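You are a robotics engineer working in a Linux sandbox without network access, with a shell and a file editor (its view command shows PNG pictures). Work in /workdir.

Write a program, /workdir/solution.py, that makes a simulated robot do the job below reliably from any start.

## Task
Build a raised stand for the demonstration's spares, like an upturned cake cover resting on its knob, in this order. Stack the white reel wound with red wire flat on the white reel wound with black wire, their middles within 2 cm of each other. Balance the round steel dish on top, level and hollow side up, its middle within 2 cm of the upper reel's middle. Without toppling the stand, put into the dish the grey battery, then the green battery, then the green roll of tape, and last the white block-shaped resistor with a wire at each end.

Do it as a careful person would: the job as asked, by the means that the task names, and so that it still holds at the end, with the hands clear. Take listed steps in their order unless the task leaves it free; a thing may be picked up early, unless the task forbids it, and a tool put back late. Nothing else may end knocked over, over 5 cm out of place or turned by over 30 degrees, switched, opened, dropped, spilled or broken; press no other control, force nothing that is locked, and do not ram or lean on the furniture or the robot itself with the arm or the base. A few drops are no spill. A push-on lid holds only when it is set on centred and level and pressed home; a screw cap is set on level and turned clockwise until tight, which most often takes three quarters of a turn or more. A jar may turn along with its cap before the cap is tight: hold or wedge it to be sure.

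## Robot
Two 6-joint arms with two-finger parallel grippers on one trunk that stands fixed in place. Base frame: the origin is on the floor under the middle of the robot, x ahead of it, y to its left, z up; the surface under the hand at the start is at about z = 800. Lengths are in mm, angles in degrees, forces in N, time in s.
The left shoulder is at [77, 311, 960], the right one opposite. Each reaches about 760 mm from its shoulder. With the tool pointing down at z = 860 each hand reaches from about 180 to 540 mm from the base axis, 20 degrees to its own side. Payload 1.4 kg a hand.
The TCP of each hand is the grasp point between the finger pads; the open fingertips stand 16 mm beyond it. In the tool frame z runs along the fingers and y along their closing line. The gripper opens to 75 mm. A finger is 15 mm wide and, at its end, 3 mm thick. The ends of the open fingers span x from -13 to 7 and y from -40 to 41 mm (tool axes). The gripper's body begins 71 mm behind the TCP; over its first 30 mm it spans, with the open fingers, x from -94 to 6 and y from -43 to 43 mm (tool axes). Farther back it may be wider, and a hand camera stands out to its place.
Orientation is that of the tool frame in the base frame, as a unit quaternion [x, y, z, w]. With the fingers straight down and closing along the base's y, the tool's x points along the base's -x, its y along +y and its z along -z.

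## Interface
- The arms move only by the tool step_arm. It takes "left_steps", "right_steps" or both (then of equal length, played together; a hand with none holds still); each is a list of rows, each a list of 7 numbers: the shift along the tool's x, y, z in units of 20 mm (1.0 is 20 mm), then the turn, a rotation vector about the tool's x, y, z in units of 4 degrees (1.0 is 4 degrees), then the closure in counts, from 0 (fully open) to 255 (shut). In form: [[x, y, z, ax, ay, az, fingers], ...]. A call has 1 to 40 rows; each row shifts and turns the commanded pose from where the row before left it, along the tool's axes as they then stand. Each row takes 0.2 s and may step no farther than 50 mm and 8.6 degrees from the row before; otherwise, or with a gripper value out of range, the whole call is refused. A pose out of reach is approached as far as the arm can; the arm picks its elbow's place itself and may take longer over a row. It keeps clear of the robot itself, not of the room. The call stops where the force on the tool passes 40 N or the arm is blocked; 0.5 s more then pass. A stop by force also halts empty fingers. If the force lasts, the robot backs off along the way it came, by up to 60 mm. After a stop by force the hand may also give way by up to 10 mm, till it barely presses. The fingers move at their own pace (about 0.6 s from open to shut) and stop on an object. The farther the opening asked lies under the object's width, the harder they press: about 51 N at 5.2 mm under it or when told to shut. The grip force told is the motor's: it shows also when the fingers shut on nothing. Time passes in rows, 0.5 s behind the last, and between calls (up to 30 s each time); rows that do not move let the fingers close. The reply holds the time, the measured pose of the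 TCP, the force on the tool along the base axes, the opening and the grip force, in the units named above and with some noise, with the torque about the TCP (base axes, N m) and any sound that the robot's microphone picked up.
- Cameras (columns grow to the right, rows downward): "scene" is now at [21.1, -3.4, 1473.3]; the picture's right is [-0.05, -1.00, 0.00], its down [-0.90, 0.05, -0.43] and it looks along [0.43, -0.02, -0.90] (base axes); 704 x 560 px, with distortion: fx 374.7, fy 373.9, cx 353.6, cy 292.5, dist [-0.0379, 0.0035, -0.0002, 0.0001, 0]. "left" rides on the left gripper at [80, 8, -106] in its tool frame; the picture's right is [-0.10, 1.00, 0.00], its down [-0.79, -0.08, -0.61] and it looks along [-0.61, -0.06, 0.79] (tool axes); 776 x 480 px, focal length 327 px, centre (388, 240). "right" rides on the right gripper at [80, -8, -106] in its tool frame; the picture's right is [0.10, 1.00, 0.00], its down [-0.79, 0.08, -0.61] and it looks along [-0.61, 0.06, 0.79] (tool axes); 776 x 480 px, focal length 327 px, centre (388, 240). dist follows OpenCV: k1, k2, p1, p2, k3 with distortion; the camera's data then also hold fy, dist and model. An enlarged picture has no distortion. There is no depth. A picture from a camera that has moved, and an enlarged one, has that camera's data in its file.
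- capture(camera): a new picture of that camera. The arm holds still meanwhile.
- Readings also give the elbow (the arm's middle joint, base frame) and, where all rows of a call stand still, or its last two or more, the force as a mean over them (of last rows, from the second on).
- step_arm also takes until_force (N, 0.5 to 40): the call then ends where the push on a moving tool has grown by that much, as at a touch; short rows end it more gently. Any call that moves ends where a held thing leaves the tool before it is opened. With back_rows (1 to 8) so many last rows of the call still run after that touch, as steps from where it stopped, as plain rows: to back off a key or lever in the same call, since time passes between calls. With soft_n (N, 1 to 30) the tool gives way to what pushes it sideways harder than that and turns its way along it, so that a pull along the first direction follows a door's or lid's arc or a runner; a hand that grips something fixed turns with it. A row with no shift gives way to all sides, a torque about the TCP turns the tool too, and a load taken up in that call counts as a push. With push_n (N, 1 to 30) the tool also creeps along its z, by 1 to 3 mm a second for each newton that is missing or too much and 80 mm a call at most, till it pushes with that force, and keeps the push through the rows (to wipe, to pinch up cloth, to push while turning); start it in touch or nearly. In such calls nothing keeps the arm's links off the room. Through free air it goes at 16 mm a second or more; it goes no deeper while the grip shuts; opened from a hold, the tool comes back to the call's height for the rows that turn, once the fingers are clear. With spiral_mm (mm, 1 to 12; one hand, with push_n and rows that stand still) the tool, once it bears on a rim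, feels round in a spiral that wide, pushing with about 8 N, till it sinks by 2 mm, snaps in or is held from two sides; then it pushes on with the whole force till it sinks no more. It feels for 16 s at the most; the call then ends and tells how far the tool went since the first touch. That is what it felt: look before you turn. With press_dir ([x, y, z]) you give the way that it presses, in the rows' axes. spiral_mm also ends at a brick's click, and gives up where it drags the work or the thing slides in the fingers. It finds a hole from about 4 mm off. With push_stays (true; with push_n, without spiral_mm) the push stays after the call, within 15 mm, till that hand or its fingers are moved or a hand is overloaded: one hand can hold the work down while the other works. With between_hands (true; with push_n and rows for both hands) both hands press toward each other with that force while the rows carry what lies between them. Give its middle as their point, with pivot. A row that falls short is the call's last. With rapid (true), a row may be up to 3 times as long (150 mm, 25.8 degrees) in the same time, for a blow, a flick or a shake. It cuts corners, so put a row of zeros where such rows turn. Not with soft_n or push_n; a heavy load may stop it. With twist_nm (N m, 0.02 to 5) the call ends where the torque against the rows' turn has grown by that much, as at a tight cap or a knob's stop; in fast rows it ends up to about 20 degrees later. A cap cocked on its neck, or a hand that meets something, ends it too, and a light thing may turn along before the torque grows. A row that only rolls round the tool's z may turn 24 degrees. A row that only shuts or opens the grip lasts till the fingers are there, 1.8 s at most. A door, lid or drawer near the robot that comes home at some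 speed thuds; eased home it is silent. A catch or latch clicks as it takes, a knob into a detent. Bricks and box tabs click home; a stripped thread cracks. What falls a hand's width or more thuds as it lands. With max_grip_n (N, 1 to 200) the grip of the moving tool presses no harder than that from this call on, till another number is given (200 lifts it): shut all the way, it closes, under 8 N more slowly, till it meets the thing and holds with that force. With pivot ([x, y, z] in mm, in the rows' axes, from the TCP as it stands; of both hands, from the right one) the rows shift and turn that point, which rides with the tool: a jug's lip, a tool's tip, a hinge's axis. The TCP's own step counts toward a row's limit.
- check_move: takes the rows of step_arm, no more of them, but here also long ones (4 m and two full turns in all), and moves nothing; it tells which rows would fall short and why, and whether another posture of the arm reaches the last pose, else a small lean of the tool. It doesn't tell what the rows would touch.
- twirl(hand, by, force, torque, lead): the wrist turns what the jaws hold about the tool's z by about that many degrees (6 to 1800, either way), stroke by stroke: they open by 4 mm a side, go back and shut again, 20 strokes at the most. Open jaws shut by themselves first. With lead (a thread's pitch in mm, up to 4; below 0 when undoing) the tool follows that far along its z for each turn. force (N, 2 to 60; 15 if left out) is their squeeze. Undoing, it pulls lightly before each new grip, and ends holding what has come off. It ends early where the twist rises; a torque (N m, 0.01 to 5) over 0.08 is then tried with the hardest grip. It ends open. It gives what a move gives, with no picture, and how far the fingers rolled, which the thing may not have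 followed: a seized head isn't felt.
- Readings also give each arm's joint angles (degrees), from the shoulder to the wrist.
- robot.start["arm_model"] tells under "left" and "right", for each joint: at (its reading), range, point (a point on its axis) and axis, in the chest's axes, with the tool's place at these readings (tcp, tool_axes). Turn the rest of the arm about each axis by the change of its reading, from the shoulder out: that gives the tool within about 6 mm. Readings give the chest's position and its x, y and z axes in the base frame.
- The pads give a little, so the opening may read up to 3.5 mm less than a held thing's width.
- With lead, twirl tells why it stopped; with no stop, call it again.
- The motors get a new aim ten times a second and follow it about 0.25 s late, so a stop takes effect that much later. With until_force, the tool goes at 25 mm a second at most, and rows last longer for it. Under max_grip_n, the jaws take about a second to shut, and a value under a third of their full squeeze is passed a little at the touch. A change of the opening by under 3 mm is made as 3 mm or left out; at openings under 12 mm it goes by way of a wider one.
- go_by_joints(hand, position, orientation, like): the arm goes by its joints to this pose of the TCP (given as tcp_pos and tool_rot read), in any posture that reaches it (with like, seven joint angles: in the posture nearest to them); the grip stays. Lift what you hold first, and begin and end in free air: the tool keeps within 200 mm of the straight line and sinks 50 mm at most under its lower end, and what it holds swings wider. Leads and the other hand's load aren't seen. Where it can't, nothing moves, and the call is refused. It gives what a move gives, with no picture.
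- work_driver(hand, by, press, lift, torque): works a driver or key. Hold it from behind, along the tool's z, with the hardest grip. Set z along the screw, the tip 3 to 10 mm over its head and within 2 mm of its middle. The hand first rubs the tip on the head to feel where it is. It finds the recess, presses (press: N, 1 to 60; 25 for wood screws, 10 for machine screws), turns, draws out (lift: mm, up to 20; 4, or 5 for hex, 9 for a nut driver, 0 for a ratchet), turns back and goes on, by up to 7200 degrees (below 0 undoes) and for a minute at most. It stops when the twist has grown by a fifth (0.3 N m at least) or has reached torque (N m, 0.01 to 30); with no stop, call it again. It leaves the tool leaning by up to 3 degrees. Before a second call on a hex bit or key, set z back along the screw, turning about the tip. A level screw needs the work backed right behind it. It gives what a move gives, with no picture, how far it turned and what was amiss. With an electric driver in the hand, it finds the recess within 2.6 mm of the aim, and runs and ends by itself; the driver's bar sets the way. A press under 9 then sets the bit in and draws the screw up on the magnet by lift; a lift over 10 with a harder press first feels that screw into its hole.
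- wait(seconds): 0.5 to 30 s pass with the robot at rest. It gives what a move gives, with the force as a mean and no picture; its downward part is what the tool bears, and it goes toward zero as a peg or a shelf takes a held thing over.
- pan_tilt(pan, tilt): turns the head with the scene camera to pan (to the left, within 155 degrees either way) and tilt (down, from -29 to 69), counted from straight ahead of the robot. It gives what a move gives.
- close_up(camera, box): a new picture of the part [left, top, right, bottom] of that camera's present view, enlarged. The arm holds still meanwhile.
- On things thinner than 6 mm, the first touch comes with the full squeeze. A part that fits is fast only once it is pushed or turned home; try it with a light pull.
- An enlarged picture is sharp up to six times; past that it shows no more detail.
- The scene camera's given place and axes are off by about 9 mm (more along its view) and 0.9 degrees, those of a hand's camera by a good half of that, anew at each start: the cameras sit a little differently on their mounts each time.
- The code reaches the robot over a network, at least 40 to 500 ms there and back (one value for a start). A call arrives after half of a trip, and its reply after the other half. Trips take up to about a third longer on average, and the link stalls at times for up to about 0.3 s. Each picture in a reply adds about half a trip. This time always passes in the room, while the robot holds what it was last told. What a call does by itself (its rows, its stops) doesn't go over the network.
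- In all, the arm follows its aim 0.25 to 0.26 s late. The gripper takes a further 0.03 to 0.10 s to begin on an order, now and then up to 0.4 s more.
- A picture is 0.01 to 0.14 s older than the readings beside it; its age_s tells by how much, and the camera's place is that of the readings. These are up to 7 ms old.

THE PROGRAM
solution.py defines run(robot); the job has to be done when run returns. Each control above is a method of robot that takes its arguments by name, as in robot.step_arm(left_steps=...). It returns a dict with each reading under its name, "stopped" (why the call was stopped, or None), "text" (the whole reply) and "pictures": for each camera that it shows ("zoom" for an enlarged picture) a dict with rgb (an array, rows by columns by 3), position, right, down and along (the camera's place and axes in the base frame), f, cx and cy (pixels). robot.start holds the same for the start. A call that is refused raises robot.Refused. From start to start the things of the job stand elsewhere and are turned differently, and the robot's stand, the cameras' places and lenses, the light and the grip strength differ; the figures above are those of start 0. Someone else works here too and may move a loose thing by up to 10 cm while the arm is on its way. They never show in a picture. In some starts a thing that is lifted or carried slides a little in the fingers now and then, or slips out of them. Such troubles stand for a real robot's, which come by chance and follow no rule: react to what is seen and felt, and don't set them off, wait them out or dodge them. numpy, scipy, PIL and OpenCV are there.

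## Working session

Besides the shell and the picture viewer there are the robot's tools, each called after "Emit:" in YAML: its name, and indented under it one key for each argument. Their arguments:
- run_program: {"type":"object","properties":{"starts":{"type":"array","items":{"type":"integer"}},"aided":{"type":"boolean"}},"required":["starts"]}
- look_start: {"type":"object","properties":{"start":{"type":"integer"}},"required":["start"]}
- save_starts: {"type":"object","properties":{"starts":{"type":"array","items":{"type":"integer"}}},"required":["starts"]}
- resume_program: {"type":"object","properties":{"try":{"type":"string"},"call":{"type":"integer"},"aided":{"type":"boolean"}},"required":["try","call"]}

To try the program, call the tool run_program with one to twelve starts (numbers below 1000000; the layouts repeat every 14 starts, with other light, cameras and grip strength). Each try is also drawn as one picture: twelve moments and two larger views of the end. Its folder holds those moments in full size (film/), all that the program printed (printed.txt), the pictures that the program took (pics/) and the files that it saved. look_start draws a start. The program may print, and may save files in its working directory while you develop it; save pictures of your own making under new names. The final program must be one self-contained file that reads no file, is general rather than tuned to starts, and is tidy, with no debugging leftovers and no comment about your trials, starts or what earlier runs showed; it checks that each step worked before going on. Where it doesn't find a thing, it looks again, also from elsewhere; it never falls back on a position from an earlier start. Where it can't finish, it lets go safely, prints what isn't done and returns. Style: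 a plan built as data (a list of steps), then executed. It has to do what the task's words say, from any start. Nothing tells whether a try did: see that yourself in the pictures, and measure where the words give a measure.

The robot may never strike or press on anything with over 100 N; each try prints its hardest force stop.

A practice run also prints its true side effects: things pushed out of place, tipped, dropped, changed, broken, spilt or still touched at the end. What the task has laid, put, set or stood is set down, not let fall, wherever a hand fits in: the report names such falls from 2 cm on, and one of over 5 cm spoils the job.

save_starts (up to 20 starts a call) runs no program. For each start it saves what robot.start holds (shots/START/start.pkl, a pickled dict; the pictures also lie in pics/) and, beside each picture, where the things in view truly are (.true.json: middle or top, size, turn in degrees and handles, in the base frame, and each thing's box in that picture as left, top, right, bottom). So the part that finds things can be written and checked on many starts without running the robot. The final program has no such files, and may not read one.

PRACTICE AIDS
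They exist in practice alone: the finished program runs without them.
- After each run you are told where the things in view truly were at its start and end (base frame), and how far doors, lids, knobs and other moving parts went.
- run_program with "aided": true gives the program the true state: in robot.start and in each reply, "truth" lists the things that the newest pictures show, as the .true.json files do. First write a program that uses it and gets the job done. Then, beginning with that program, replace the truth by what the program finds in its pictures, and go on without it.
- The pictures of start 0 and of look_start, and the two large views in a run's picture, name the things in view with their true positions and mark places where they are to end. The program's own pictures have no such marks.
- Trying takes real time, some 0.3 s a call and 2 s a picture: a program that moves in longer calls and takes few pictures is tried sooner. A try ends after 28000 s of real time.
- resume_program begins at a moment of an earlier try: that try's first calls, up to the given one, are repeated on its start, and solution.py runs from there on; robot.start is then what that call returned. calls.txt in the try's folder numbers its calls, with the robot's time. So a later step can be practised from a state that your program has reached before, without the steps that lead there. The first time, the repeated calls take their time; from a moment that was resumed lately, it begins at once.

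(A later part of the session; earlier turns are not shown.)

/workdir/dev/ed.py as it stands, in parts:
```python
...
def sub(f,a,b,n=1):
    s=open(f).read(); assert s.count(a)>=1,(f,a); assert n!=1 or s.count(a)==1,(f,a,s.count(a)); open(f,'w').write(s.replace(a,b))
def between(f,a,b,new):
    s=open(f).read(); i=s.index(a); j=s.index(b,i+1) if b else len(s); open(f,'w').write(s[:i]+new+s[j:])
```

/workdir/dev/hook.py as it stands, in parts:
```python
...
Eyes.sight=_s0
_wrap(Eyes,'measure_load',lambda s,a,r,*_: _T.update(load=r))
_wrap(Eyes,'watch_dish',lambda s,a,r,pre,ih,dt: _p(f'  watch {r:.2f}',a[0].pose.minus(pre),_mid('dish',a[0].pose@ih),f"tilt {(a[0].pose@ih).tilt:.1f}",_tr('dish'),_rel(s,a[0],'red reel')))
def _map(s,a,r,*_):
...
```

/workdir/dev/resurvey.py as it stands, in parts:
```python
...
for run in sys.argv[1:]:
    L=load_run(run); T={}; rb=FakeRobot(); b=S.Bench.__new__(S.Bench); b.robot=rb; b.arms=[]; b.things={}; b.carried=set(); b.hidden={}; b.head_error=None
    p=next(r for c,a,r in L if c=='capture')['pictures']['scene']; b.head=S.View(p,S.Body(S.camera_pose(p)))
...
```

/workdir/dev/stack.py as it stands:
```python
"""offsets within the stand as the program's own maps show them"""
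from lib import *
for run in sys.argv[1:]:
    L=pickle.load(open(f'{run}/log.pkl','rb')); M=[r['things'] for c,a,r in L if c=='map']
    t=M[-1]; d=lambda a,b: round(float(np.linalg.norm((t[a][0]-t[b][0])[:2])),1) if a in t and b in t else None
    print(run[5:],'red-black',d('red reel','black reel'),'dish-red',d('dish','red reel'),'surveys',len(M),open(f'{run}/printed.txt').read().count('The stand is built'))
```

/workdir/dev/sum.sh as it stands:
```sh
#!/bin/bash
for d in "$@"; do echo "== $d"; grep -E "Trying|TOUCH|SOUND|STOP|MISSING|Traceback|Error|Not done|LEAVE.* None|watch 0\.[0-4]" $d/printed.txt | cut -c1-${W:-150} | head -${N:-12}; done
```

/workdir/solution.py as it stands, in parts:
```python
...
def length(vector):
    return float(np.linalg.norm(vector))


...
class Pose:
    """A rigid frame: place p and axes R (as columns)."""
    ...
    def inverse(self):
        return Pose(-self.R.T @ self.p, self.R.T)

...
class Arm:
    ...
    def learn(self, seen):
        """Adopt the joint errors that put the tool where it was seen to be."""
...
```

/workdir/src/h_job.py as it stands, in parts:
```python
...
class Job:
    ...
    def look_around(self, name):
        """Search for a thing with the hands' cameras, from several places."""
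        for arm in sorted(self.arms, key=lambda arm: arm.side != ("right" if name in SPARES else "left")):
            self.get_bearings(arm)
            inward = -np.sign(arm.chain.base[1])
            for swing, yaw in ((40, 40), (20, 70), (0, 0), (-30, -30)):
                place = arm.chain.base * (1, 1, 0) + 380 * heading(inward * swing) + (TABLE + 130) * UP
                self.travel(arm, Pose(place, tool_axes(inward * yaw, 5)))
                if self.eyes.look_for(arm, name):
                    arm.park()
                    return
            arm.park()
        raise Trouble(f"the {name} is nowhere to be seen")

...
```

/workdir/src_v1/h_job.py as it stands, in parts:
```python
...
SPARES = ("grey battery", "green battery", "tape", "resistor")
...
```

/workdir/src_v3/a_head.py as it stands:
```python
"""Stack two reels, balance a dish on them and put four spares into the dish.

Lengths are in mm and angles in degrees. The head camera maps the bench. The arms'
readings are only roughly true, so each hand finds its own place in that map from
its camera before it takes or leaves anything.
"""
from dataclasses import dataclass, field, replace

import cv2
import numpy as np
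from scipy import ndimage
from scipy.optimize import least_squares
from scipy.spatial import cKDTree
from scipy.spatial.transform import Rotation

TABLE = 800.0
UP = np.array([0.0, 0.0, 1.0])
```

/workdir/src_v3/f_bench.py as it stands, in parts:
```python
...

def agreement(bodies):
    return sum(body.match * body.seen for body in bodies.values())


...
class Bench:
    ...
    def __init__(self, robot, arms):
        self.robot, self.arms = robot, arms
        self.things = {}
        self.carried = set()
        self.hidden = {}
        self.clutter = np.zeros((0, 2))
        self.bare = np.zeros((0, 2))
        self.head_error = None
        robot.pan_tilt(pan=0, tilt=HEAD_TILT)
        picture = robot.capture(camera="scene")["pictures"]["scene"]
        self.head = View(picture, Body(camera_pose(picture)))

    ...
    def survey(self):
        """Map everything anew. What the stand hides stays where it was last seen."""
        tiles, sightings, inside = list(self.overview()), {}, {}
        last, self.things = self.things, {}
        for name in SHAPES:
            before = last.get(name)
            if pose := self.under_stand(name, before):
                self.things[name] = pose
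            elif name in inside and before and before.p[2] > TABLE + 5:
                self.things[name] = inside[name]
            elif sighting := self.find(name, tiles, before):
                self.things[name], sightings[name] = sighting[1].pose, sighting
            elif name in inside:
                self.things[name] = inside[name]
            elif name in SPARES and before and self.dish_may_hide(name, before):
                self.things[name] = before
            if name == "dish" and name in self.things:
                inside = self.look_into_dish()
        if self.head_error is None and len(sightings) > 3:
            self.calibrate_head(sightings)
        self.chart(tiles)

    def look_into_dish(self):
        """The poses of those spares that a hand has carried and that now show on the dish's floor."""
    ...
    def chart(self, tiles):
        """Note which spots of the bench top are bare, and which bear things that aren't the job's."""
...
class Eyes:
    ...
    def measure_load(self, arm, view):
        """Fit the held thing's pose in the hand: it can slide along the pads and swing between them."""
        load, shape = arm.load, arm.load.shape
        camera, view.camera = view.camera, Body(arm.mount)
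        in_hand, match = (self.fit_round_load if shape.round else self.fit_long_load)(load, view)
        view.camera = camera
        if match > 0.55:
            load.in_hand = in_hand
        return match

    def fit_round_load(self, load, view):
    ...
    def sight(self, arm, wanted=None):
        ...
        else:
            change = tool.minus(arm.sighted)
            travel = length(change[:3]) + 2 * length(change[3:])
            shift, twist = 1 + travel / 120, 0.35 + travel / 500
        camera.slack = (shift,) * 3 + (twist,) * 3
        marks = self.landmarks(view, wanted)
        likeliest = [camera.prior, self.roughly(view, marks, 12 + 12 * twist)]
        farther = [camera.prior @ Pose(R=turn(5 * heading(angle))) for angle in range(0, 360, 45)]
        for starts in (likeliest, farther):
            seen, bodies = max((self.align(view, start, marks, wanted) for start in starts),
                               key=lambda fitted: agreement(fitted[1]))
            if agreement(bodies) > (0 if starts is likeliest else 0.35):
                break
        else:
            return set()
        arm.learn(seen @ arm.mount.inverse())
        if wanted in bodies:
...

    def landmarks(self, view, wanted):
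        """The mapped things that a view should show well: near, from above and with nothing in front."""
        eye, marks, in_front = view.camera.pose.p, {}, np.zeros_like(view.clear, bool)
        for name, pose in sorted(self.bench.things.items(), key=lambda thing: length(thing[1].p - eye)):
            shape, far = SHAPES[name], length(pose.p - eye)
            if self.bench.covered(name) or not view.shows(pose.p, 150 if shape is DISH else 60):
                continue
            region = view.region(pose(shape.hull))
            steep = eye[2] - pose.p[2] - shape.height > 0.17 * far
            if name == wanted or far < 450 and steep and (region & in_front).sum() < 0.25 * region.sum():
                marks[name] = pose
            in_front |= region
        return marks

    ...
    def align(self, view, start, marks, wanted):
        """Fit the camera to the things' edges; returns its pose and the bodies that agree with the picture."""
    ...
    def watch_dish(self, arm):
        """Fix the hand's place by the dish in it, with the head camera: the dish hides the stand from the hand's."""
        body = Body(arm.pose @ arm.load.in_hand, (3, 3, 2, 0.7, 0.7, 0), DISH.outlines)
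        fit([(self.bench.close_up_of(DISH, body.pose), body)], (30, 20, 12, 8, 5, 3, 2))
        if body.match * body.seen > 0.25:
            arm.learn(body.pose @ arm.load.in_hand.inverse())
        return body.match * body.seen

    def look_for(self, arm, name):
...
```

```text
truly, at the start (base frame, mm): red reel of hook-up wire middle [416.0, 335.0, 812.0], turned 19.0 degrees; black reel of hook-up wire middle [398.0, -4.0, 812.0], turned 152.0 degrees; steel parts dish middle [415.0, 126.0, 821.0], turned -4.0 degrees; grey penlight cell middle [407.0, -316.0, 807.0], turned 117.0 degrees; green penlight cell middle [497.0, -321.0, 807.0], turned 104.0 degrees; insulating tape middle [463.0, -138.0, 809.0], turned -168.0 degrees; cement power resistor middle [333.0, -100.0, 804.0], turned 19.0 degrees; calculator clear key middle [591.0, -141.0, 816.0], slid to -0.0 (shut 0.0, open 2.0); calculator zero key middle [591.0, -164.0, 816.0], slid to -0.0 (shut 0.0, open 2.0); calculator equals key middle [591.0, -187.0, 816.0], slid to -0.0 (shut 0.0, open 2.0); calculator plus key middle [591.0, -210.0, 816.0], slid to -0.0 (shut 0.0, open 2.0); calculator one key middle [614.0, -141.0, 816.0], slid to -0.0 (shut 0.0, open 2.0); calculator two key middle [614.0, -164.0, 816.0], slid to -0.0 (shut 0.0, open 2.0); calculator three key middle [614.0, -187.0, 816.0], slid to -0.0 (shut 0.0, open 2.0); calculator minus key middle [614.0, -210.0, 816.0], slid to -0.0 (shut 0.0, open 2.0); calculator four key middle [636.0, -141.0, 816.0], slid to -0.0 (shut 0.0, open 2.0)
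truly, at the end (base frame, mm): red reel of hook-up wire middle [397.0, -5.0, 836.0], turned -10.0 degrees; black reel of hook-up wire middle [398.0, -4.0, 812.0], turned 152.0 degrees; steel parts dish middle [397.0, -6.0, 869.0], turned -24.0 degrees; grey penlight cell middle [359.0, 13.0, 869.0], turned -110.0 degrees; green penlight cell middle [384.0, 7.0, 869.0], turned -109.0 degrees; insulating tape middle [422.0, -9.0, 871.0], turned 166.0 degrees; cement power resistor middle [384.0, -40.0, 866.0], turned -19.0 degrees
truly, parts that move: calculator clear key slides from 0 (shut) to 2 (open) mm: -0 at the start, -0 to -0 on the way, -0 at the end; calculator zero key slides from 0 (shut) to 2 (open) mm: -0 at the start, -0 to -0 on the way, -0 at the end; calculator equals key slides from 0 (shut) to 2 (open) mm: -0 at the start, -0 to -0 on the way, -0 at the end; calculator plus key slides from 0 (shut) to 2 (open) mm: -0 at the start, -0 to -0 on the way, -0 at the end; calculator one key slides from 0 (shut) to 2 (open) mm: -0 at the start, -0 to -0 on the way, -0 at the end; calculator two key slides from 0 (shut) to 2 (open) mm: -0 at the start, -0 to -0 on the way, -0 at the end; calculator three key slides from 0 (shut) to 2 (open) mm: -0 at the start, -0 to -0 on the way, -0 at the end; calculator minus key slides from 0 (shut) to 2 (open) mm: -0 at the start, -0 to -0 on the way, -0 at the end
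                                                                                                                                                                                                                                                                                                                                                                                                                                                                                                                                                                                                                                                                                                                                                                                                                                                                                                                                                                                                                                                                                                                                                                                                                                                                                                                                                                                                                                                                                                                                                                                                                                                                                                                                                                                                                                                                                                                                                                                                                                                                                                                                                                                                                                                                                                                                                                                                                                                                                                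                                                                                                 
.

start 129: the program ran to its end; ended at 437 s after 350 calls; force stops 0; side effects: none; picture: runs/030_start129/film.png
truly, at the start (base frame, mm): red reel of hook-up wire middle [431.0, 399.0, 812.0], turned 19.0 degrees; black reel of hook-up wire middle [438.0, 35.0, 812.0], turned 168.0 degrees; steel parts dish middle [437.0, 162.0, 821.0], turned -93.0 degrees; grey penlight cell middle [533.0, -286.0, 807.0], turned 54.0 degrees; green penlight cell middle [328.0, -122.0, 807.0], turned 129.0 degrees; insulating tape middle [545.0, -5.0, 809.0], turned 46.0 degrees; cement power resistor middle [399.0, -87.0, 804.0], turned -133.0 degrees; calculator plus key middle [591.0, -160.0, 816.0], slid to -0.0 (shut 0.0, open 2.0); calculator equals key middle [591.0, -137.0, 816.0], slid to -0.0 (shut 0.0, open 2.0); calculator minus key middle [614.0, -160.0, 816.0], slid to -0.0 (shut 0.0, open 2.0); black meter lead plug middle [656.0, -337.0, 840.0], turned -90.0 degrees; red meter lead plug middle [656.0, -363.0, 840.0], turned -90.0 degrees; calculator zero key middle [591.0, -114.0, 816.0], slid to -0.0 (shut 0.0, open 2.0); calculator three key middle [614.0, -137.0, 816.0], slid to -0.0 (shut 0.0, open 2.0); calculator times key middle [636.0, -160.0, 816.0], slid to -0.0 (shut 0.0, open 2.0); calculator clear key middle [591.0, -91.0, 816.0], slid to -0.0 (shut 0.0, open 2.0)
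truly, at the end (base frame, mm): black reel of hook-up wire middle [438.0, 35.0, 812.0], turned 168.0 degrees; steel parts dish middle [440.0, 31.0, 869.0], turned -107.0 degrees; grey penlight cell middle [455.0, -2.0, 869.0], turned 10.0 degrees; green penlight cell middle [446.0, 17.0, 869.0], turned -171.0 degrees; insulating tape middle [442.0, 58.0, 871.0], turned -1.0 degrees; cement power resistor middle [405.0, 26.0, 866.0], turned -81.0 degrees
truly, parts that move: calculator plus key slides from 0 (shut) to 2 (open) mm: -0 at the start, -0 to -0 on the way, -0 at the end; calculator equals key slides from 0 (shut) to 2 (open) mm: -0 at the start, -0 to -0 on the way, -0 at the end; calculator minus key slides from 0 (shut) to 2 (open) mm: -0 at the start, -0 to -0 on the way, -0 at the end; calculator zero key slides from 0 (shut) to 2 (open) mm: -0 at the start, -0 to -0 on the way, -0 at the end; calculator three key slides from 0 (shut) to 2 (open) mm: -0 at the start, -0 to -0 on the way, -0 at the end; calculator times key slides from 0 (shut) to 2 (open) mm: -0 at the start, -0 to -0 on the way, -0 at the end; calculator clear key slides from 0 (shut) to 2 (open) mm: -0 at the start, -0 to -0 on the way, -0 at the end; pen click button slides from 0 (shut) to 6 (open) mm: -0 at the start, -0 to -0 on the way, -0 at the end
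                                                                                                                                                                                                                                                                                                                                                                                                                                                                                                                                                                                                                                                                                                                                                                                                                                                                                                                                                                                                                                                                                                                                                                                                                                                                                                                                                                                                                                                                                                                                                                                                                                                                                                                                                                                                                                                                                                                                                                                                                                                                                                                                                                                                                                                                                                                                                                                                                                                                                                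                                                                                                 
.

start 130: the program ran to its end; ended at 393 s after 320 calls; force stops 0; side effects: none; picture: runs/030_start130/film.png
truly, at the start (base frame, mm): red reel of hook-up wire middle [431.0, 256.0, 812.0], turned -31.0 degrees; black reel of hook-up wire middle [406.0, -73.0, 812.0], turned -128.0 degrees; steel parts dish middle [408.0, 111.0, 821.0], turned -90.0 degrees; grey penlight cell middle [421.0, -146.0, 807.0], turned -165.0 degrees; green penlight cell middle [380.0, -364.0, 807.0], turned -95.0 degrees; insulating tape middle [529.0, -185.0, 809.0], turned 0.0 degrees; cement power resistor middle [339.0, -248.0, 804.0], turned -39.0 degrees; calculator plus key middle [591.0, -210.0, 816.0], slid to -0.0 (shut 0.0, open 2.0); calculator equals key middle [591.0, -187.0, 816.0], slid to -0.0 (shut 0.0, open 2.0); calculator minus key middle [614.0, -210.0, 816.0], slid to -0.0 (shut 0.0, open 2.0); calculator zero key middle [591.0, -164.0, 816.0], slid to -0.0 (shut 0.0, open 2.0); calculator three key middle [614.0, -187.0, 816.0], slid to -0.0 (shut 0.0, open 2.0); calculator clear key middle [591.0, -141.0, 816.0], slid to -0.0 (shut 0.0, open 2.0); calculator times key middle [636.0, -210.0, 816.0], slid to -0.0 (shut 0.0, open 2.0); calculator two key middle [614.0, -164.0, 816.0], slid to -0.0 (shut 0.0, open 2.0); calculator six key middle [636.0, -187.0, 816.0], slid to -0.0 (shut 0.0, open 2.0)
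truly, at the end (base frame, mm): red reel of hook-up wire middle [410.0, -77.0, 836.0], turned -42.0 degrees; black reel of hook-up wire middle [406.0, -73.0, 812.0], turned -128.0 degrees; steel parts dish middle [411.0, -77.0, 869.0], turned -94.0 degrees; grey penlight cell middle [417.0, -116.0, 869.0], turned -177.0 degrees; green penlight cell middle [419.0, -93.0, 869.0], turned 2.0 degrees; insulating tape middle [415.0, -51.0, 871.0], turned 63.0 degrees; cement power resistor middle [376.0, -77.0, 866.0], turned 92.0 degrees
truly, parts that move: calculator plus key slides from 0 (shut) to 2 (open) mm: -0 at the start, -0 to -0 on the way, -0 at the end; calculator equals key slides from 0 (shut) to 2 (open) mm: -0 at the start, -0 to -0 on the way, -0 at the end; calculator minus key slides from 0 (shut) to 2 (open) mm: -0 at the start, -0 to -0 on the way, -0 at the end; calculator zero key slides from 0 (shut) to 2 (open) mm: -0 at the start, -0 to -0 on the way, -0 at the end; calculator three key slides from 0 (shut) to 2 (open) mm: -0 at the start, -0 to -0 on the way, -0 at the end; calculator clear key slides from 0 (shut) to 2 (open) mm: -0 at the start, -0 to -0 on the way, -0 at the end; calculator times key slides from 0 (shut) to 2 (open) mm: -0 at the start, -0 to -0 on the way, -0 at the end; calculator two key slides from 0 (shut) to 2 (open) mm: -0 at the start, -0 to -0 on the way, -0 at the end
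                                                                                                                                                                                                                                                                                                                                                                                                                                                                                                                                                                                                                                                                                                                                                                                                                                                                                                                                                                                                                                                                                                                                                                                                                                                                                                                                                                                                                                                                                                                                                                                                                                                                                                                                                                                                                                                                                                                                                                                                                                                                                                                                                                                                                                                                                                                                                                                                                                                                                                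                                                                                                 
.

start 131: the program ran to its end; ended at 327 s after 279 calls; force stops 0; side effects: none; picture: runs/030_start131/film.png
truly, at the start (base frame, mm): red reel of hook-up wire middle [412.0, 273.0, 812.0], turned 156.0 degrees; black reel of hook-up wire middle [406.0, -65.0, 812.0], turned -134.0 degrees; steel parts dish middle [420.0, 118.0, 821.0], turned -91.0 degrees; grey penlight cell middle [357.0, -271.0, 807.0], turned 27.0 degrees; green penlight cell middle [299.0, -341.0, 807.0], turned -83.0 degrees; insulating tape middle [448.0, -178.0, 809.0], turned -120.0 degrees; cement power resistor middle [335.0, -180.0, 804.0], turned -115.0 degrees; calculator clear key middle [541.0, -141.0, 816.0], slid to -0.0 (shut 0.0, open 2.0); calculator zero key middle [541.0, -164.0, 816.0], slid to -0.0 (shut 0.0, open 2.0); calculator equals key middle [541.0, -187.0, 816.0], slid to -0.0 (shut 0.0, open 2.0); red supply lead middle [611.0, 338.0, 814.0]; calculator plus key middle [541.0, -210.0, 816.0], slid to -0.0 (shut 0.0, open 2.0); calculator one key middle [564.0, -141.0, 816.0], slid to -0.0 (shut 0.0, open 2.0); calculator two key middle [564.0, -164.0, 816.0], slid to -0.0 (shut 0.0, open 2.0); calculator three key middle [564.0, -187.0, 816.0], slid to -0.0 (shut 0.0, open 2.0); calculator minus key middle [564.0, -210.0, 816.0], slid to -0.0 (shut 0.0, open 2.0)
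truly, at the end (base frame, mm): red reel of hook-up wire middle [408.0, -67.0, 836.0], turned 130.0 degrees; black reel of hook-up wire middle [406.0, -65.0, 812.0], turned -134.0 degrees; steel parts dish middle [408.0, -67.0, 869.0], turned -92.0 degrees; grey penlight cell middle [419.0, -108.0, 869.0], turned 3.0 degrees; green penlight cell middle [418.0, -84.0, 869.0], turned 2.0 degrees; insulating tape middle [414.0, -42.0, 871.0], turned -49.0 degrees; cement power resistor middle [373.0, -67.0, 866.0], turned -88.0 degrees; red meter lead plug middle [606.0, -413.0, 840.0], turned -90.0 degrees; red meter lead middle [619.0, -592.0, 806.0]; black meter lead plug middle [606.0, -387.0, 840.0], turned -90.0 degrees; black meter lead middle [626.0, -594.0, 806.0]
truly, parts that move: calculator clear key slides from 0 (shut) to 2 (open) mm: -0 at the start, -0 to -0 on the way, -0 at the end; calculator zero key slides from 0 (shut) to 2 (open) mm: -0 at the start, -0 to -0 on the way, -0 at the end; calculator equals key slides from 0 (shut) to 2 (open) mm: -0 at the start, -0 to -0 on the way, -0 at the end; calculator plus key slides from 0 (shut) to 2 (open) mm: -0 at the start, -0 to -0 on the way, -0 at the end; calculator one key slides from 0 (shut) to 2 (open) mm: -0 at the start, -0 to -0 on the way, -0 at the end; calculator two key slides from 0 (shut) to 2 (open) mm: -0 at the start, -0 to -0 on the way, -0 at the end; calculator three key slides from 0 (shut) to 2 (open) mm: -0 at the start, -0 to -0 on the way, -0 at the end; calculator minus key slides from 0 (shut) to 2 (open) mm: -0 at the start, -0 to -0 on the way, -0 at the end
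                                                                                                                                                                                                                                                                                                                                                                                                                                                                                                                                                                                                                                                                                                                                                                                                                                                                                                                                                                                                                                                                                                                                                                                                                                                                                                                                                                                                                                                                                                                                                                                                                                                                                                                                                                                                                                                                                                                                                                                                                                                                                                                                                                                                                                                                                                                                                                                                                                                                                                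                                                                                                 
.

start 132: the program ran to its end; ended at 401 s after 313 calls; force stops 0; side effects: none; picture: runs/030_start132/film.png
truly, at the start (base frame, mm): red reel of hook-up wire middle [390.0, 227.0, 812.0], turned -80.0 degrees; black reel of hook-up wire middle [387.0, -94.0, 812.0], turned -129.0 degrees; steel parts dish middle [413.0, 63.0, 821.0], turned -42.0 degrees; grey penlight cell middle [376.0, -397.0, 807.0], turned -150.0 degrees; green penlight cell middle [449.0, -382.0, 807.0], turned -60.0 degrees; insulating tape middle [445.0, -206.0, 809.0], turned -4.0 degrees; cement power resistor middle [342.0, -198.0, 804.0], turned 5.0 degrees; calculator plus key middle [591.0, -260.0, 816.0], slid to -0.0 (shut 0.0, open 2.0); calculator equals key middle [591.0, -237.0, 816.0], slid to -0.0 (shut 0.0, open 2.0); calculator zero key middle [591.0, -214.0, 816.0], slid to -0.0 (shut 0.0, open 2.0); calculator clear key middle [591.0, -191.0, 816.0], slid to -0.0 (shut 0.0, open 2.0); calculator minus key middle [614.0, -260.0, 816.0], slid to -0.0 (shut 0.0, open 2.0); calculator three key middle [614.0, -237.0, 816.0], slid to -0.0 (shut 0.0, open 2.0); calculator two key middle [614.0, -214.0, 816.0], slid to -0.0 (shut 0.0, open 2.0); calculator one key middle [614.0, -191.0, 816.0], slid to -0.0 (shut 0.0, open 2.0); calculator times key middle [636.0, -260.0, 816.0], slid to -0.0 (shut 0.0, open 2.0)
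truly, at the end (base frame, mm): red reel of hook-up wire middle [391.0, -100.0, 836.0], turned -117.0 degrees; black reel of hook-up wire middle [387.0, -95.0, 812.0], turned -128.0 degrees; steel parts dish middle [393.0, -100.0, 869.0], turned -39.0 degrees; grey penlight cell middle [399.0, -143.0, 869.0], turned -179.0 degrees; green penlight cell middle [398.0, -119.0, 869.0], turned 0.0 degrees; insulating tape middle [400.0, -75.0, 871.0], turned -46.0 degrees; cement power resistor middle [358.0, -101.0, 866.0], turned 92.0 degrees
truly, parts that move: calculator plus key slides from 0 (shut) to 2 (open) mm: -0 at the start, -0 to -0 on the way, -0 at the end; calculator equals key slides from 0 (shut) to 2 (open) mm: -0 at the start, -0 to -0 on the way, -0 at the end; calculator zero key slides from 0 (shut) to 2 (open) mm: -0 at the start, -0 to -0 on the way, -0 at the end; calculator clear key slides from 0 (shut) to 2 (open) mm: -0 at the start, -0 to -0 on the way, -0 at the end; calculator minus key slides from 0 (shut) to 2 (open) mm: -0 at the start, -0 to -0 on the way, -0 at the end; calculator three key slides from 0 (shut) to 2 (open) mm: -0 at the start, -0 to -0 on the way, -0 at the end; calculator two key slides from 0 (shut) to 2 (open) mm: -0 at the start, -0 to -0 on the way, -0 at the end; calculator one key slides from 0 (shut) to 2 (open) mm: -0 at the start, -0 to -0 on the way, -0 at the end
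                                                                                                                                                                                                                                                                                                                                                                                                                                                                                                                                                                                                                                                                                                                                                                                                                                                                                                                                                                                                                                                                                                                                                                                                                                                                                                                                                                                                                                                                                                                                                                                                                                                                                                                                                                                                                                                                                                                                                                                                                                                                                                                                                                                                                                                                                                                                                                                                                                                                                                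                                                                                                 
.

start 133: the program ran to its end; ended at 437 s after 341 calls; force stops 0; side effects: none; picture: runs/030_start133/film.png
truly, at the start (base frame, mm): red reel of hook-up wire middle [474.0, 319.0, 812.0], turned 56.0 degrees; black reel of hook-up wire middle [391.0, 14.0, 812.0], turned -93.0 degrees; steel parts dish middle [415.0, 149.0, 821.0], turned 85.0 degrees; grey penlight cell middle [340.0, -241.0, 807.0], turned 123.0 degrees; green penlight cell middle [402.0, -278.0, 807.0], turned 91.0 degrees; insulating tape middle [494.0, -130.0, 809.0], turned 154.0 degrees; cement power resistor middle [343.0, -102.0, 804.0], turned -35.0 degrees; calculator plus key middle [591.0, -209.0, 816.0], slid to -0.0 (shut 0.0, open 2.0); calculator equals key middle [591.0, -186.0, 816.0], slid to -0.0 (shut 0.0, open 2.0); calculator minus key middle [614.0, -209.0, 816.0], slid to -0.0 (shut 0.0, open 2.0); calculator zero key middle [591.0, -163.0, 816.0], slid to -0.0 (shut 0.0, open 2.0); calculator three key middle [614.0, -186.0, 816.0], slid to -0.0 (shut 0.0, open 2.0); calculator clear key middle [591.0, -140.0, 816.0], slid to -0.0 (shut 0.0, open 2.0); calculator times key middle [636.0, -209.0, 816.0], slid to -0.0 (shut 0.0, open 2.0); calculator two key middle [614.0, -163.0, 816.0], slid to -0.0 (shut 0.0, open 2.0); calculator six key middle [636.0, -186.0, 816.0], slid to -0.0 (shut 0.0, open 2.0)
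truly, at the end (base frame, mm): steel parts dish middle [397.0, 6.0, 869.0], turned 66.0 degrees; grey penlight cell middle [410.0, -33.0, 869.0], turned -169.0 degrees; green penlight cell middle [406.0, -9.0, 869.0], turned 11.0 degrees; insulating tape middle [399.0, 31.0, 871.0], turned -139.0 degrees; cement power resistor middle [363.0, 1.0, 866.0], turned -79.0 degrees
truly, parts that move: calculator plus key slides from 0 (shut) to 2 (open) mm: -0 at the start, -0 to -0 on the way, -0 at the end; calculator equals key slides from 0 (shut) to 2 (open) mm: -0 at the start, -0 to -0 on the way, -0 at the end; calculator minus key slides from 0 (shut) to 2 (open) mm: -0 at the start, -0 to -0 on the way, -0 at the end; calculator zero key slides from 0 (shut) to 2 (open) mm: -0 at the start, -0 to -0 on the way, -0 at the end; calculator three key slides from 0 (shut) to 2 (open) mm: -0 at the start, -0 to -0 on the way, -0 at the end; calculator clear key slides from 0 (shut) to 2 (open) mm: -0 at the start, -0 to -0 on the way, -0 at the end; calculator times key slides from 0 (shut) to 2 (open) mm: -0 at the start, -0 to -0 on the way, -0 at the end; calculator two key slides from 0 (shut) to 2 (open) mm: -0 at the start, -0 to -0 on the way, -0 at the end
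                                                                                                                                                                                                                                                                                                                                                                                                                                                                                                                                                                                                                                                                                                                                                                                                                                                                                                                                                                                                                                                                                                                                                                                                                                                                                                                                                                                                                                                                                                                                                                                                                                                                                                                                                                                                                                                                                                                                                                                                                                                                                                                                                                                                                                                                                                                                                                                                                                                                                                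                                                                                                 
.

start 134: the program ran to its end; ended at 391 s after 314 calls; force stops 0; side effects: none; picture: runs/030_start134/film.png
truly, at the start (base frame, mm): red reel of hook-up wire middle [397.0, 263.0, 812.0], turned 53.0 degrees; black reel of hook-up wire middle [402.0, -25.0, 812.0], turned 178.0 degrees; steel parts dish middle [453.0, 128.0, 821.0], turned 99.0 degrees; grey penlight cell middle [401.0, -228.0, 807.0], turned 163.0 degrees; green penlight cell middle [430.0, -302.0, 807.0], turned 87.0 degrees; insulating tape middle [510.0, -157.0, 809.0], turned -126.0 degrees; cement power resistor middle [338.0, -102.0, 804.0], turned -108.0 degrees; calculator plus key middle [591.0, -210.0, 816.0], slid to -0.0 (shut 0.0, open 2.0); calculator equals key middle [591.0, -187.0, 816.0], slid to -0.0 (shut 0.0, open 2.0); calculator minus key middle [614.0, -210.0, 816.0], slid to -0.0 (shut 0.0, open 2.0); calculator zero key middle [591.0, -164.0, 816.0], slid to -0.0 (shut 0.0, open 2.0); calculator three key middle [614.0, -187.0, 816.0], slid to -0.0 (shut 0.0, open 2.0); calculator clear key middle [591.0, -141.0, 816.0], slid to -0.0 (shut 0.0, open 2.0); calculator times key middle [636.0, -210.0, 816.0], slid to -0.0 (shut 0.0, open 2.0); calculator two key middle [614.0, -164.0, 816.0], slid to -0.0 (shut 0.0, open 2.0); calculator six key middle [636.0, -187.0, 816.0], slid to -0.0 (shut 0.0, open 2.0)
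truly, at the end (base frame, mm): red reel of hook-up wire middle [403.0, -25.0, 836.0], turned 16.0 degrees; black reel of hook-up wire middle [402.0, -25.0, 812.0], turned 178.0 degrees; steel parts dish middle [405.0, -25.0, 869.0], turned 77.0 degrees; grey penlight cell middle [419.0, -73.0, 869.0], turned -171.0 degrees; green penlight cell middle [417.0, -40.0, 869.0], turned 8.0 degrees; insulating tape middle [407.0, 2.0, 871.0], turned -59.0 degrees; cement power resistor middle [371.0, -31.0, 866.0], turned -83.0 degrees
truly, parts that move: calculator plus key slides from 0 (shut) to 2 (open) mm: -0 at the start, -0 to -0 on the way, -0 at the end; calculator equals key slides from 0 (shut) to 2 (open) mm: -0 at the start, -0 to -0 on the way, -0 at the end; calculator minus key slides from 0 (shut) to 2 (open) mm: -0 at the start, -0 to -0 on the way, -0 at the end; calculator zero key slides from 0 (shut) to 2 (open) mm: -0 at the start, -0 to -0 on the way, -0 at the end; calculator three key slides from 0 (shut) to 2 (open) mm: -0 at the start, -0 to -0 on the way, -0 at the end; calculator clear key slides from 0 (shut) to 2 (open) mm: -0 at the start, -0 to -0 on the way, -0 at the end; calculator times key slides from 0 (shut) to 2 (open) mm: -0 at the start, -0 to -0 on the way, -0 at the end; calculator two key slides from 0 (shut) to 2 (open) mm: -0 at the start, -0 to -0 on the way, -0 at the end
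                                                                                                                                                                                                                                                                                                                                                                                                                                                                                                                                                                                                                                                                                                                                                                                                                                                                                                                                                                                                                                                                                                                                                                                                                                                                                                                                                                                                                                                                                                                                                                                                                                                                                                                                                                                                                                                                                                                                                                                                                                                                                                                                                                                                                                                                                                                                                                                                                                                                                                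                                                                                                 
.

start 135: the program ran to its end; ended at 367 s after 277 calls; force stops 0; side effects: none; picture: runs/030_start135/film.png
truly, at the start (base frame, mm): red reel of hook-up wire middle [454.0, 329.0, 812.0], turned -145.0 degrees; black reel of hook-up wire middle [459.0, -34.0, 812.0], turned 71.0 degrees; steel parts dish middle [401.0, 130.0, 821.0], turned 173.0 degrees; grey penlight cell middle [477.0, -233.0, 807.0], turned -128.0 degrees; green penlight cell middle [412.0, -223.0, 807.0], turned -145.0 degrees; insulating tape middle [491.0, -148.0, 809.0], turned 174.0 degrees; cement power resistor middle [344.0, -145.0, 804.0], turned -35.0 degrees; calculator plus key middle [591.0, -209.0, 816.0], slid to -0.0 (shut 0.0, open 2.0); calculator equals key middle [591.0, -186.0, 816.0], slid to -0.0 (shut 0.0, open 2.0); calculator minus key middle [614.0, -209.0, 816.0], slid to -0.0 (shut 0.0, open 2.0); calculator zero key middle [591.0, -163.0, 816.0], slid to -0.0 (shut 0.0, open 2.0); calculator three key middle [614.0, -186.0, 816.0], slid to -0.0 (shut 0.0, open 2.0); calculator clear key middle [591.0, -140.0, 816.0], slid to -0.0 (shut 0.0, open 2.0); calculator times key middle [636.0, -209.0, 816.0], slid to -0.0 (shut 0.0, open 2.0); calculator two key middle [614.0, -163.0, 816.0], slid to -0.0 (shut 0.0, open 2.0); calculator six key middle [636.0, -186.0, 816.0], slid to -0.0 (shut 0.0, open 2.0)
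truly, at the end (base frame, mm): black reel of hook-up wire middle [459.0, -34.0, 812.0], turned 71.0 degrees; steel parts dish middle [460.0, -38.0, 869.0], turned 168.0 degrees; grey penlight cell middle [425.0, -16.0, 869.0], turned -116.0 degrees; green penlight cell middle [448.0, -24.0, 869.0], turned -116.0 degrees; insulating tape middle [485.0, -43.0, 871.0], turned 83.0 degrees; cement power resistor middle [440.0, -64.0, 866.0], turned -37.0 degrees
truly, parts that move: calculator plus key slides from 0 (shut) to 2 (open) mm: -0 at the start, -0 to -0 on the way, -0 at the end; calculator equals key slides from 0 (shut) to 2 (open) mm: -0 at the start, -0 to -0 on the way, -0 at the end; calculator minus key slides from 0 (shut) to 2 (open) mm: -0 at the start, -0 to -0 on the way, -0 at the end; calculator zero key slides from 0 (shut) to 2 (open) mm: -0 at the start, -0 to -0 on the way, -0 at the end; calculator three key slides from 0 (shut) to 2 (open) mm: -0 at the start, -0 to -0 on the way, -0 at the end; calculator clear key slides from 0 (shut) to 2 (open) mm: -0 at the start, -0 to -0 on the way, -0 at the end; calculator times key slides from 0 (shut) to 2 (open) mm: -0 at the start, -0 to -0 on the way, -0 at the end; calculator two key slides from 0 (shut) to 2 (open) mm: -0 at the start, -0 to -0 on the way, -0 at the end
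                                                                                                                                                                                                                                                                                                                                                                                                                                                                                                                                                                                                                                                                                                                                                                                                                                                                                                                                                                                                                                                                                                                                                                                                                                                                                                                                                                                                                                                                                                                                                                                                                                                                                                                                                                                                                                                                                                                                                                                                                                                                                                                                                                                                                                                                                                                                                                                                                                                                                                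                                                                                                 
.
```

```bash
cd /workdir && bash dev/sum.sh runs/030_* | grep -v "TOUCH" | cut -c1-140; ./py dev/stack.py runs/030_*
```

```text
== runs/030_start124
Trying to put the red reel on the black reel: the red reel isn't where it was
== runs/030_start125
[89 126s] LEAVE tape None [ 500.  -205.   809.5] yaw 13 lean 22 side 0 
[132 181s] LEAVE resistor None [ 390.  -200.   804.5] yaw 17 lean 22 side 0 
== runs/030_start126
Trying to put the grey battery into the dish: the grey battery isn't where it was
== runs/030_start127
Trying to move the tape clear of the stand: the tape isn't where it was
[99 148s] LEAVE tape None [ 460.  -190.   809.5] yaw 16 lean 28 side -0 
[136 200s] LEAVE resistor None [ 365.  -260.   804.5] yaw 7 lean 22 side 0 
== runs/030_start128
[75 92s] LEAVE resistor None [ 375.  -195.   804.5] yaw 18 lean 22 side -0 
== runs/030_start129
Trying to put the red reel on the black reel: the red reel isn't where it was
[99 121s] LEAVE tape None [510.  300.  809.5] yaw 0 lean 27 side -0 
== runs/030_start130
[89 119s] LEAVE grey battery None [ 445. -235.  807.] yaw 10 lean 22 side -0 
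== runs/030_start131
Trying to put the tape into the dish: the tape isn't where it was
== runs/030_start132
[80 111s] LEAVE resistor None [ 355.  -290.   804.5] yaw 2 lean 22 side -0 
== runs/030_start133
[94 121s] LEAVE resistor None [360.  290.  804.5] yaw -2 lean 22 side -0 
Trying to put the dish on the red reel: the dish isn't where it was
== runs/030_start134
[80 109s] LEAVE resistor None [ 375.  -380.   804.5] yaw -14 lean 22 side -0 
== runs/030_start135
030_start124 red-black 5.5 dish-red 1.7 surveys 8 1
030_start125 red-black 6.5 dish-red 1.1 surveys 9 1
030_start126 red-black 2.7 dish-red 1.1 surveys 8 1
030_start127 red-black 4.1 dish-red 2.7 surveys 10 1
030_start128 red-black 1.6 dish-red 0.6 surveys 8 1
030_start129 red-black 3.4 dish-red 0.6 surveys 9 1
030_start130 red-black 4.9 dish-red 0.9 surveys 8 1
030_start131 red-black 1.8 dish-red 1.1 surveys 8 1
030_start132 red-black 6.4 dish-red 2.6 surveys 8 1
030_start133 red-black 8.3 dish-red 1.5 surveys 9 1
030_start134 red-black 1.8 dish-red 1.7 surveys 8 1
030_start135 red-black 3.0 dish-red 0.7 surveys 7 1
```

```bash
cd /workdir && cat > /tmp/e.py <<'E'
import sys; sys.path.insert(0,'dev')
from ed import *
f='src/f_bench.py'
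sub(f,'''            load.in_hand = in_hand
        return match
''','''            load.in_hand = in_hand
''')
sub(f,'''            arm.learn(body.pose @ arm.load.in_hand.inverse())
        return body.match * body.seen
''','''            arm.learn(body.pose @ arm.load.in_hand.inverse())
''')
between(f,'        for starts in (likeliest, farther):','    def landmarks(','''        for starts, least in ((likeliest, 0), (farther, 0.35)):
            seen, bodies = max((self.align(view, start, marks, wanted) for start in starts),
                               key=lambda fitted: agreement(fitted[1]))
            if agreement(bodies) > least:
                arm.learn(seen @ arm.mount.inverse())
                if wanted in bodies:
                    bench.things[wanted] = bodies[wanted].pose
                return set(bodies)
        return set()

''')
sub(f,'''def agreement(bodies):
''','''def agreement(bodies):
    """How much of these bodies' outlines a picture bears out."""
''')
sub(f,'''        self.things = {}
        self.carried = set()
''','''        self.things = {}
        self.last_seen = {}
        self.carried = set()
''')
sub(f,'''        self.chart(tiles)

''','''        self.last_seen.update(self.things)
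        self.chart(tiles)

''')
sub('src/h_job.py','''        for arm in sorted(self.arms, key=lambda arm: arm.side != ("right" if name in SPARES else "left")):
''','''        last = self.bench.last_seen.get(name, Pose())
        for arm in sorted(self.arms, key=lambda arm: length(last.p - arm.chain.base)):
''')
sub('src/a_head.py','''Lengths are in mm and angles in degrees. The head camera maps the bench. The arms'
readings are only roughly true, so each hand finds its own place in that map from
its camera before it takes or leaves anything.
''','''PLAN lists the steps. The head camera maps the bench before and after each of them,
and a step counts as done only when that map shows it. The arms' readings are only
roughly true, so each hand finds its own place in the map from its camera before it
takes or leaves anything. Lengths are in mm and angles in degrees.
''')
sub('dev/hook.py','_T.update(load=r)','_T.update(load=0)')
sub('dev/hook.py',"f'  watch {r:.2f}'","'  watch'")
E
python3 /tmp/e.py && sed -i 's/b.carried=set(); b.hidden/b.last_seen={}; b.carried=set(); b.hidden/' dev/resurvey.py && ./build final && awk 'length>120' solution.py; grep -nE "open\(|pickle|truth|print\(|import " solution.py; grep -n "#" solution.py | grep -v -- "-----" | cut -c1-150; md5sum solution.py; cp solution.py dev/final_a.py
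```

```text
1715 solution.py
8:from dataclasses import dataclass, field, replace
10:import cv2
11:import numpy as np
12:from scipy import ndimage
13:from scipy.optimize import least_squares
14:from scipy.spatial import cKDTree
15:from scipy.spatial.transform import Rotation
1554:            print(f"Trying to {aim}: {trouble}")
1715:    print("Not done: " + "; ".join(left) if left else "The stand is built and the spares are in the dish.")
168:# The dish stands on a narrow foot. Its floor's height and radius, and the slope of its wall:
192:# Cuts through a finger: z, far x, near x, thickness.
269:        # Whatever isn't the bench is warmer, greener or, where the picture burns out, much brighter.
484:# Near a straight elbow the tool strays from its readings, unless the elbow bends only a little in each row.
711:# The heights at which a thing may stand while the stand is built.
1148:# Seats on the dish's floor, as (ahead, across, yaw): the batteries side by side, the tape opposite
1149:# them and the resistor across their near ends.
1309:                # On the near side of the dish, the hand would hide it from the head camera.
1463:# How near the middles of stacked things have to be seen, to be surely within 20 mm.
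1515:        # A part that sits badly on the stand is set down first, so that what bears it can be seen again.
1539:            # If the thing has slipped out, the fingers need a moment to shut.
57e63deb1847849b96707d7e11b86b2a  solution.py
```

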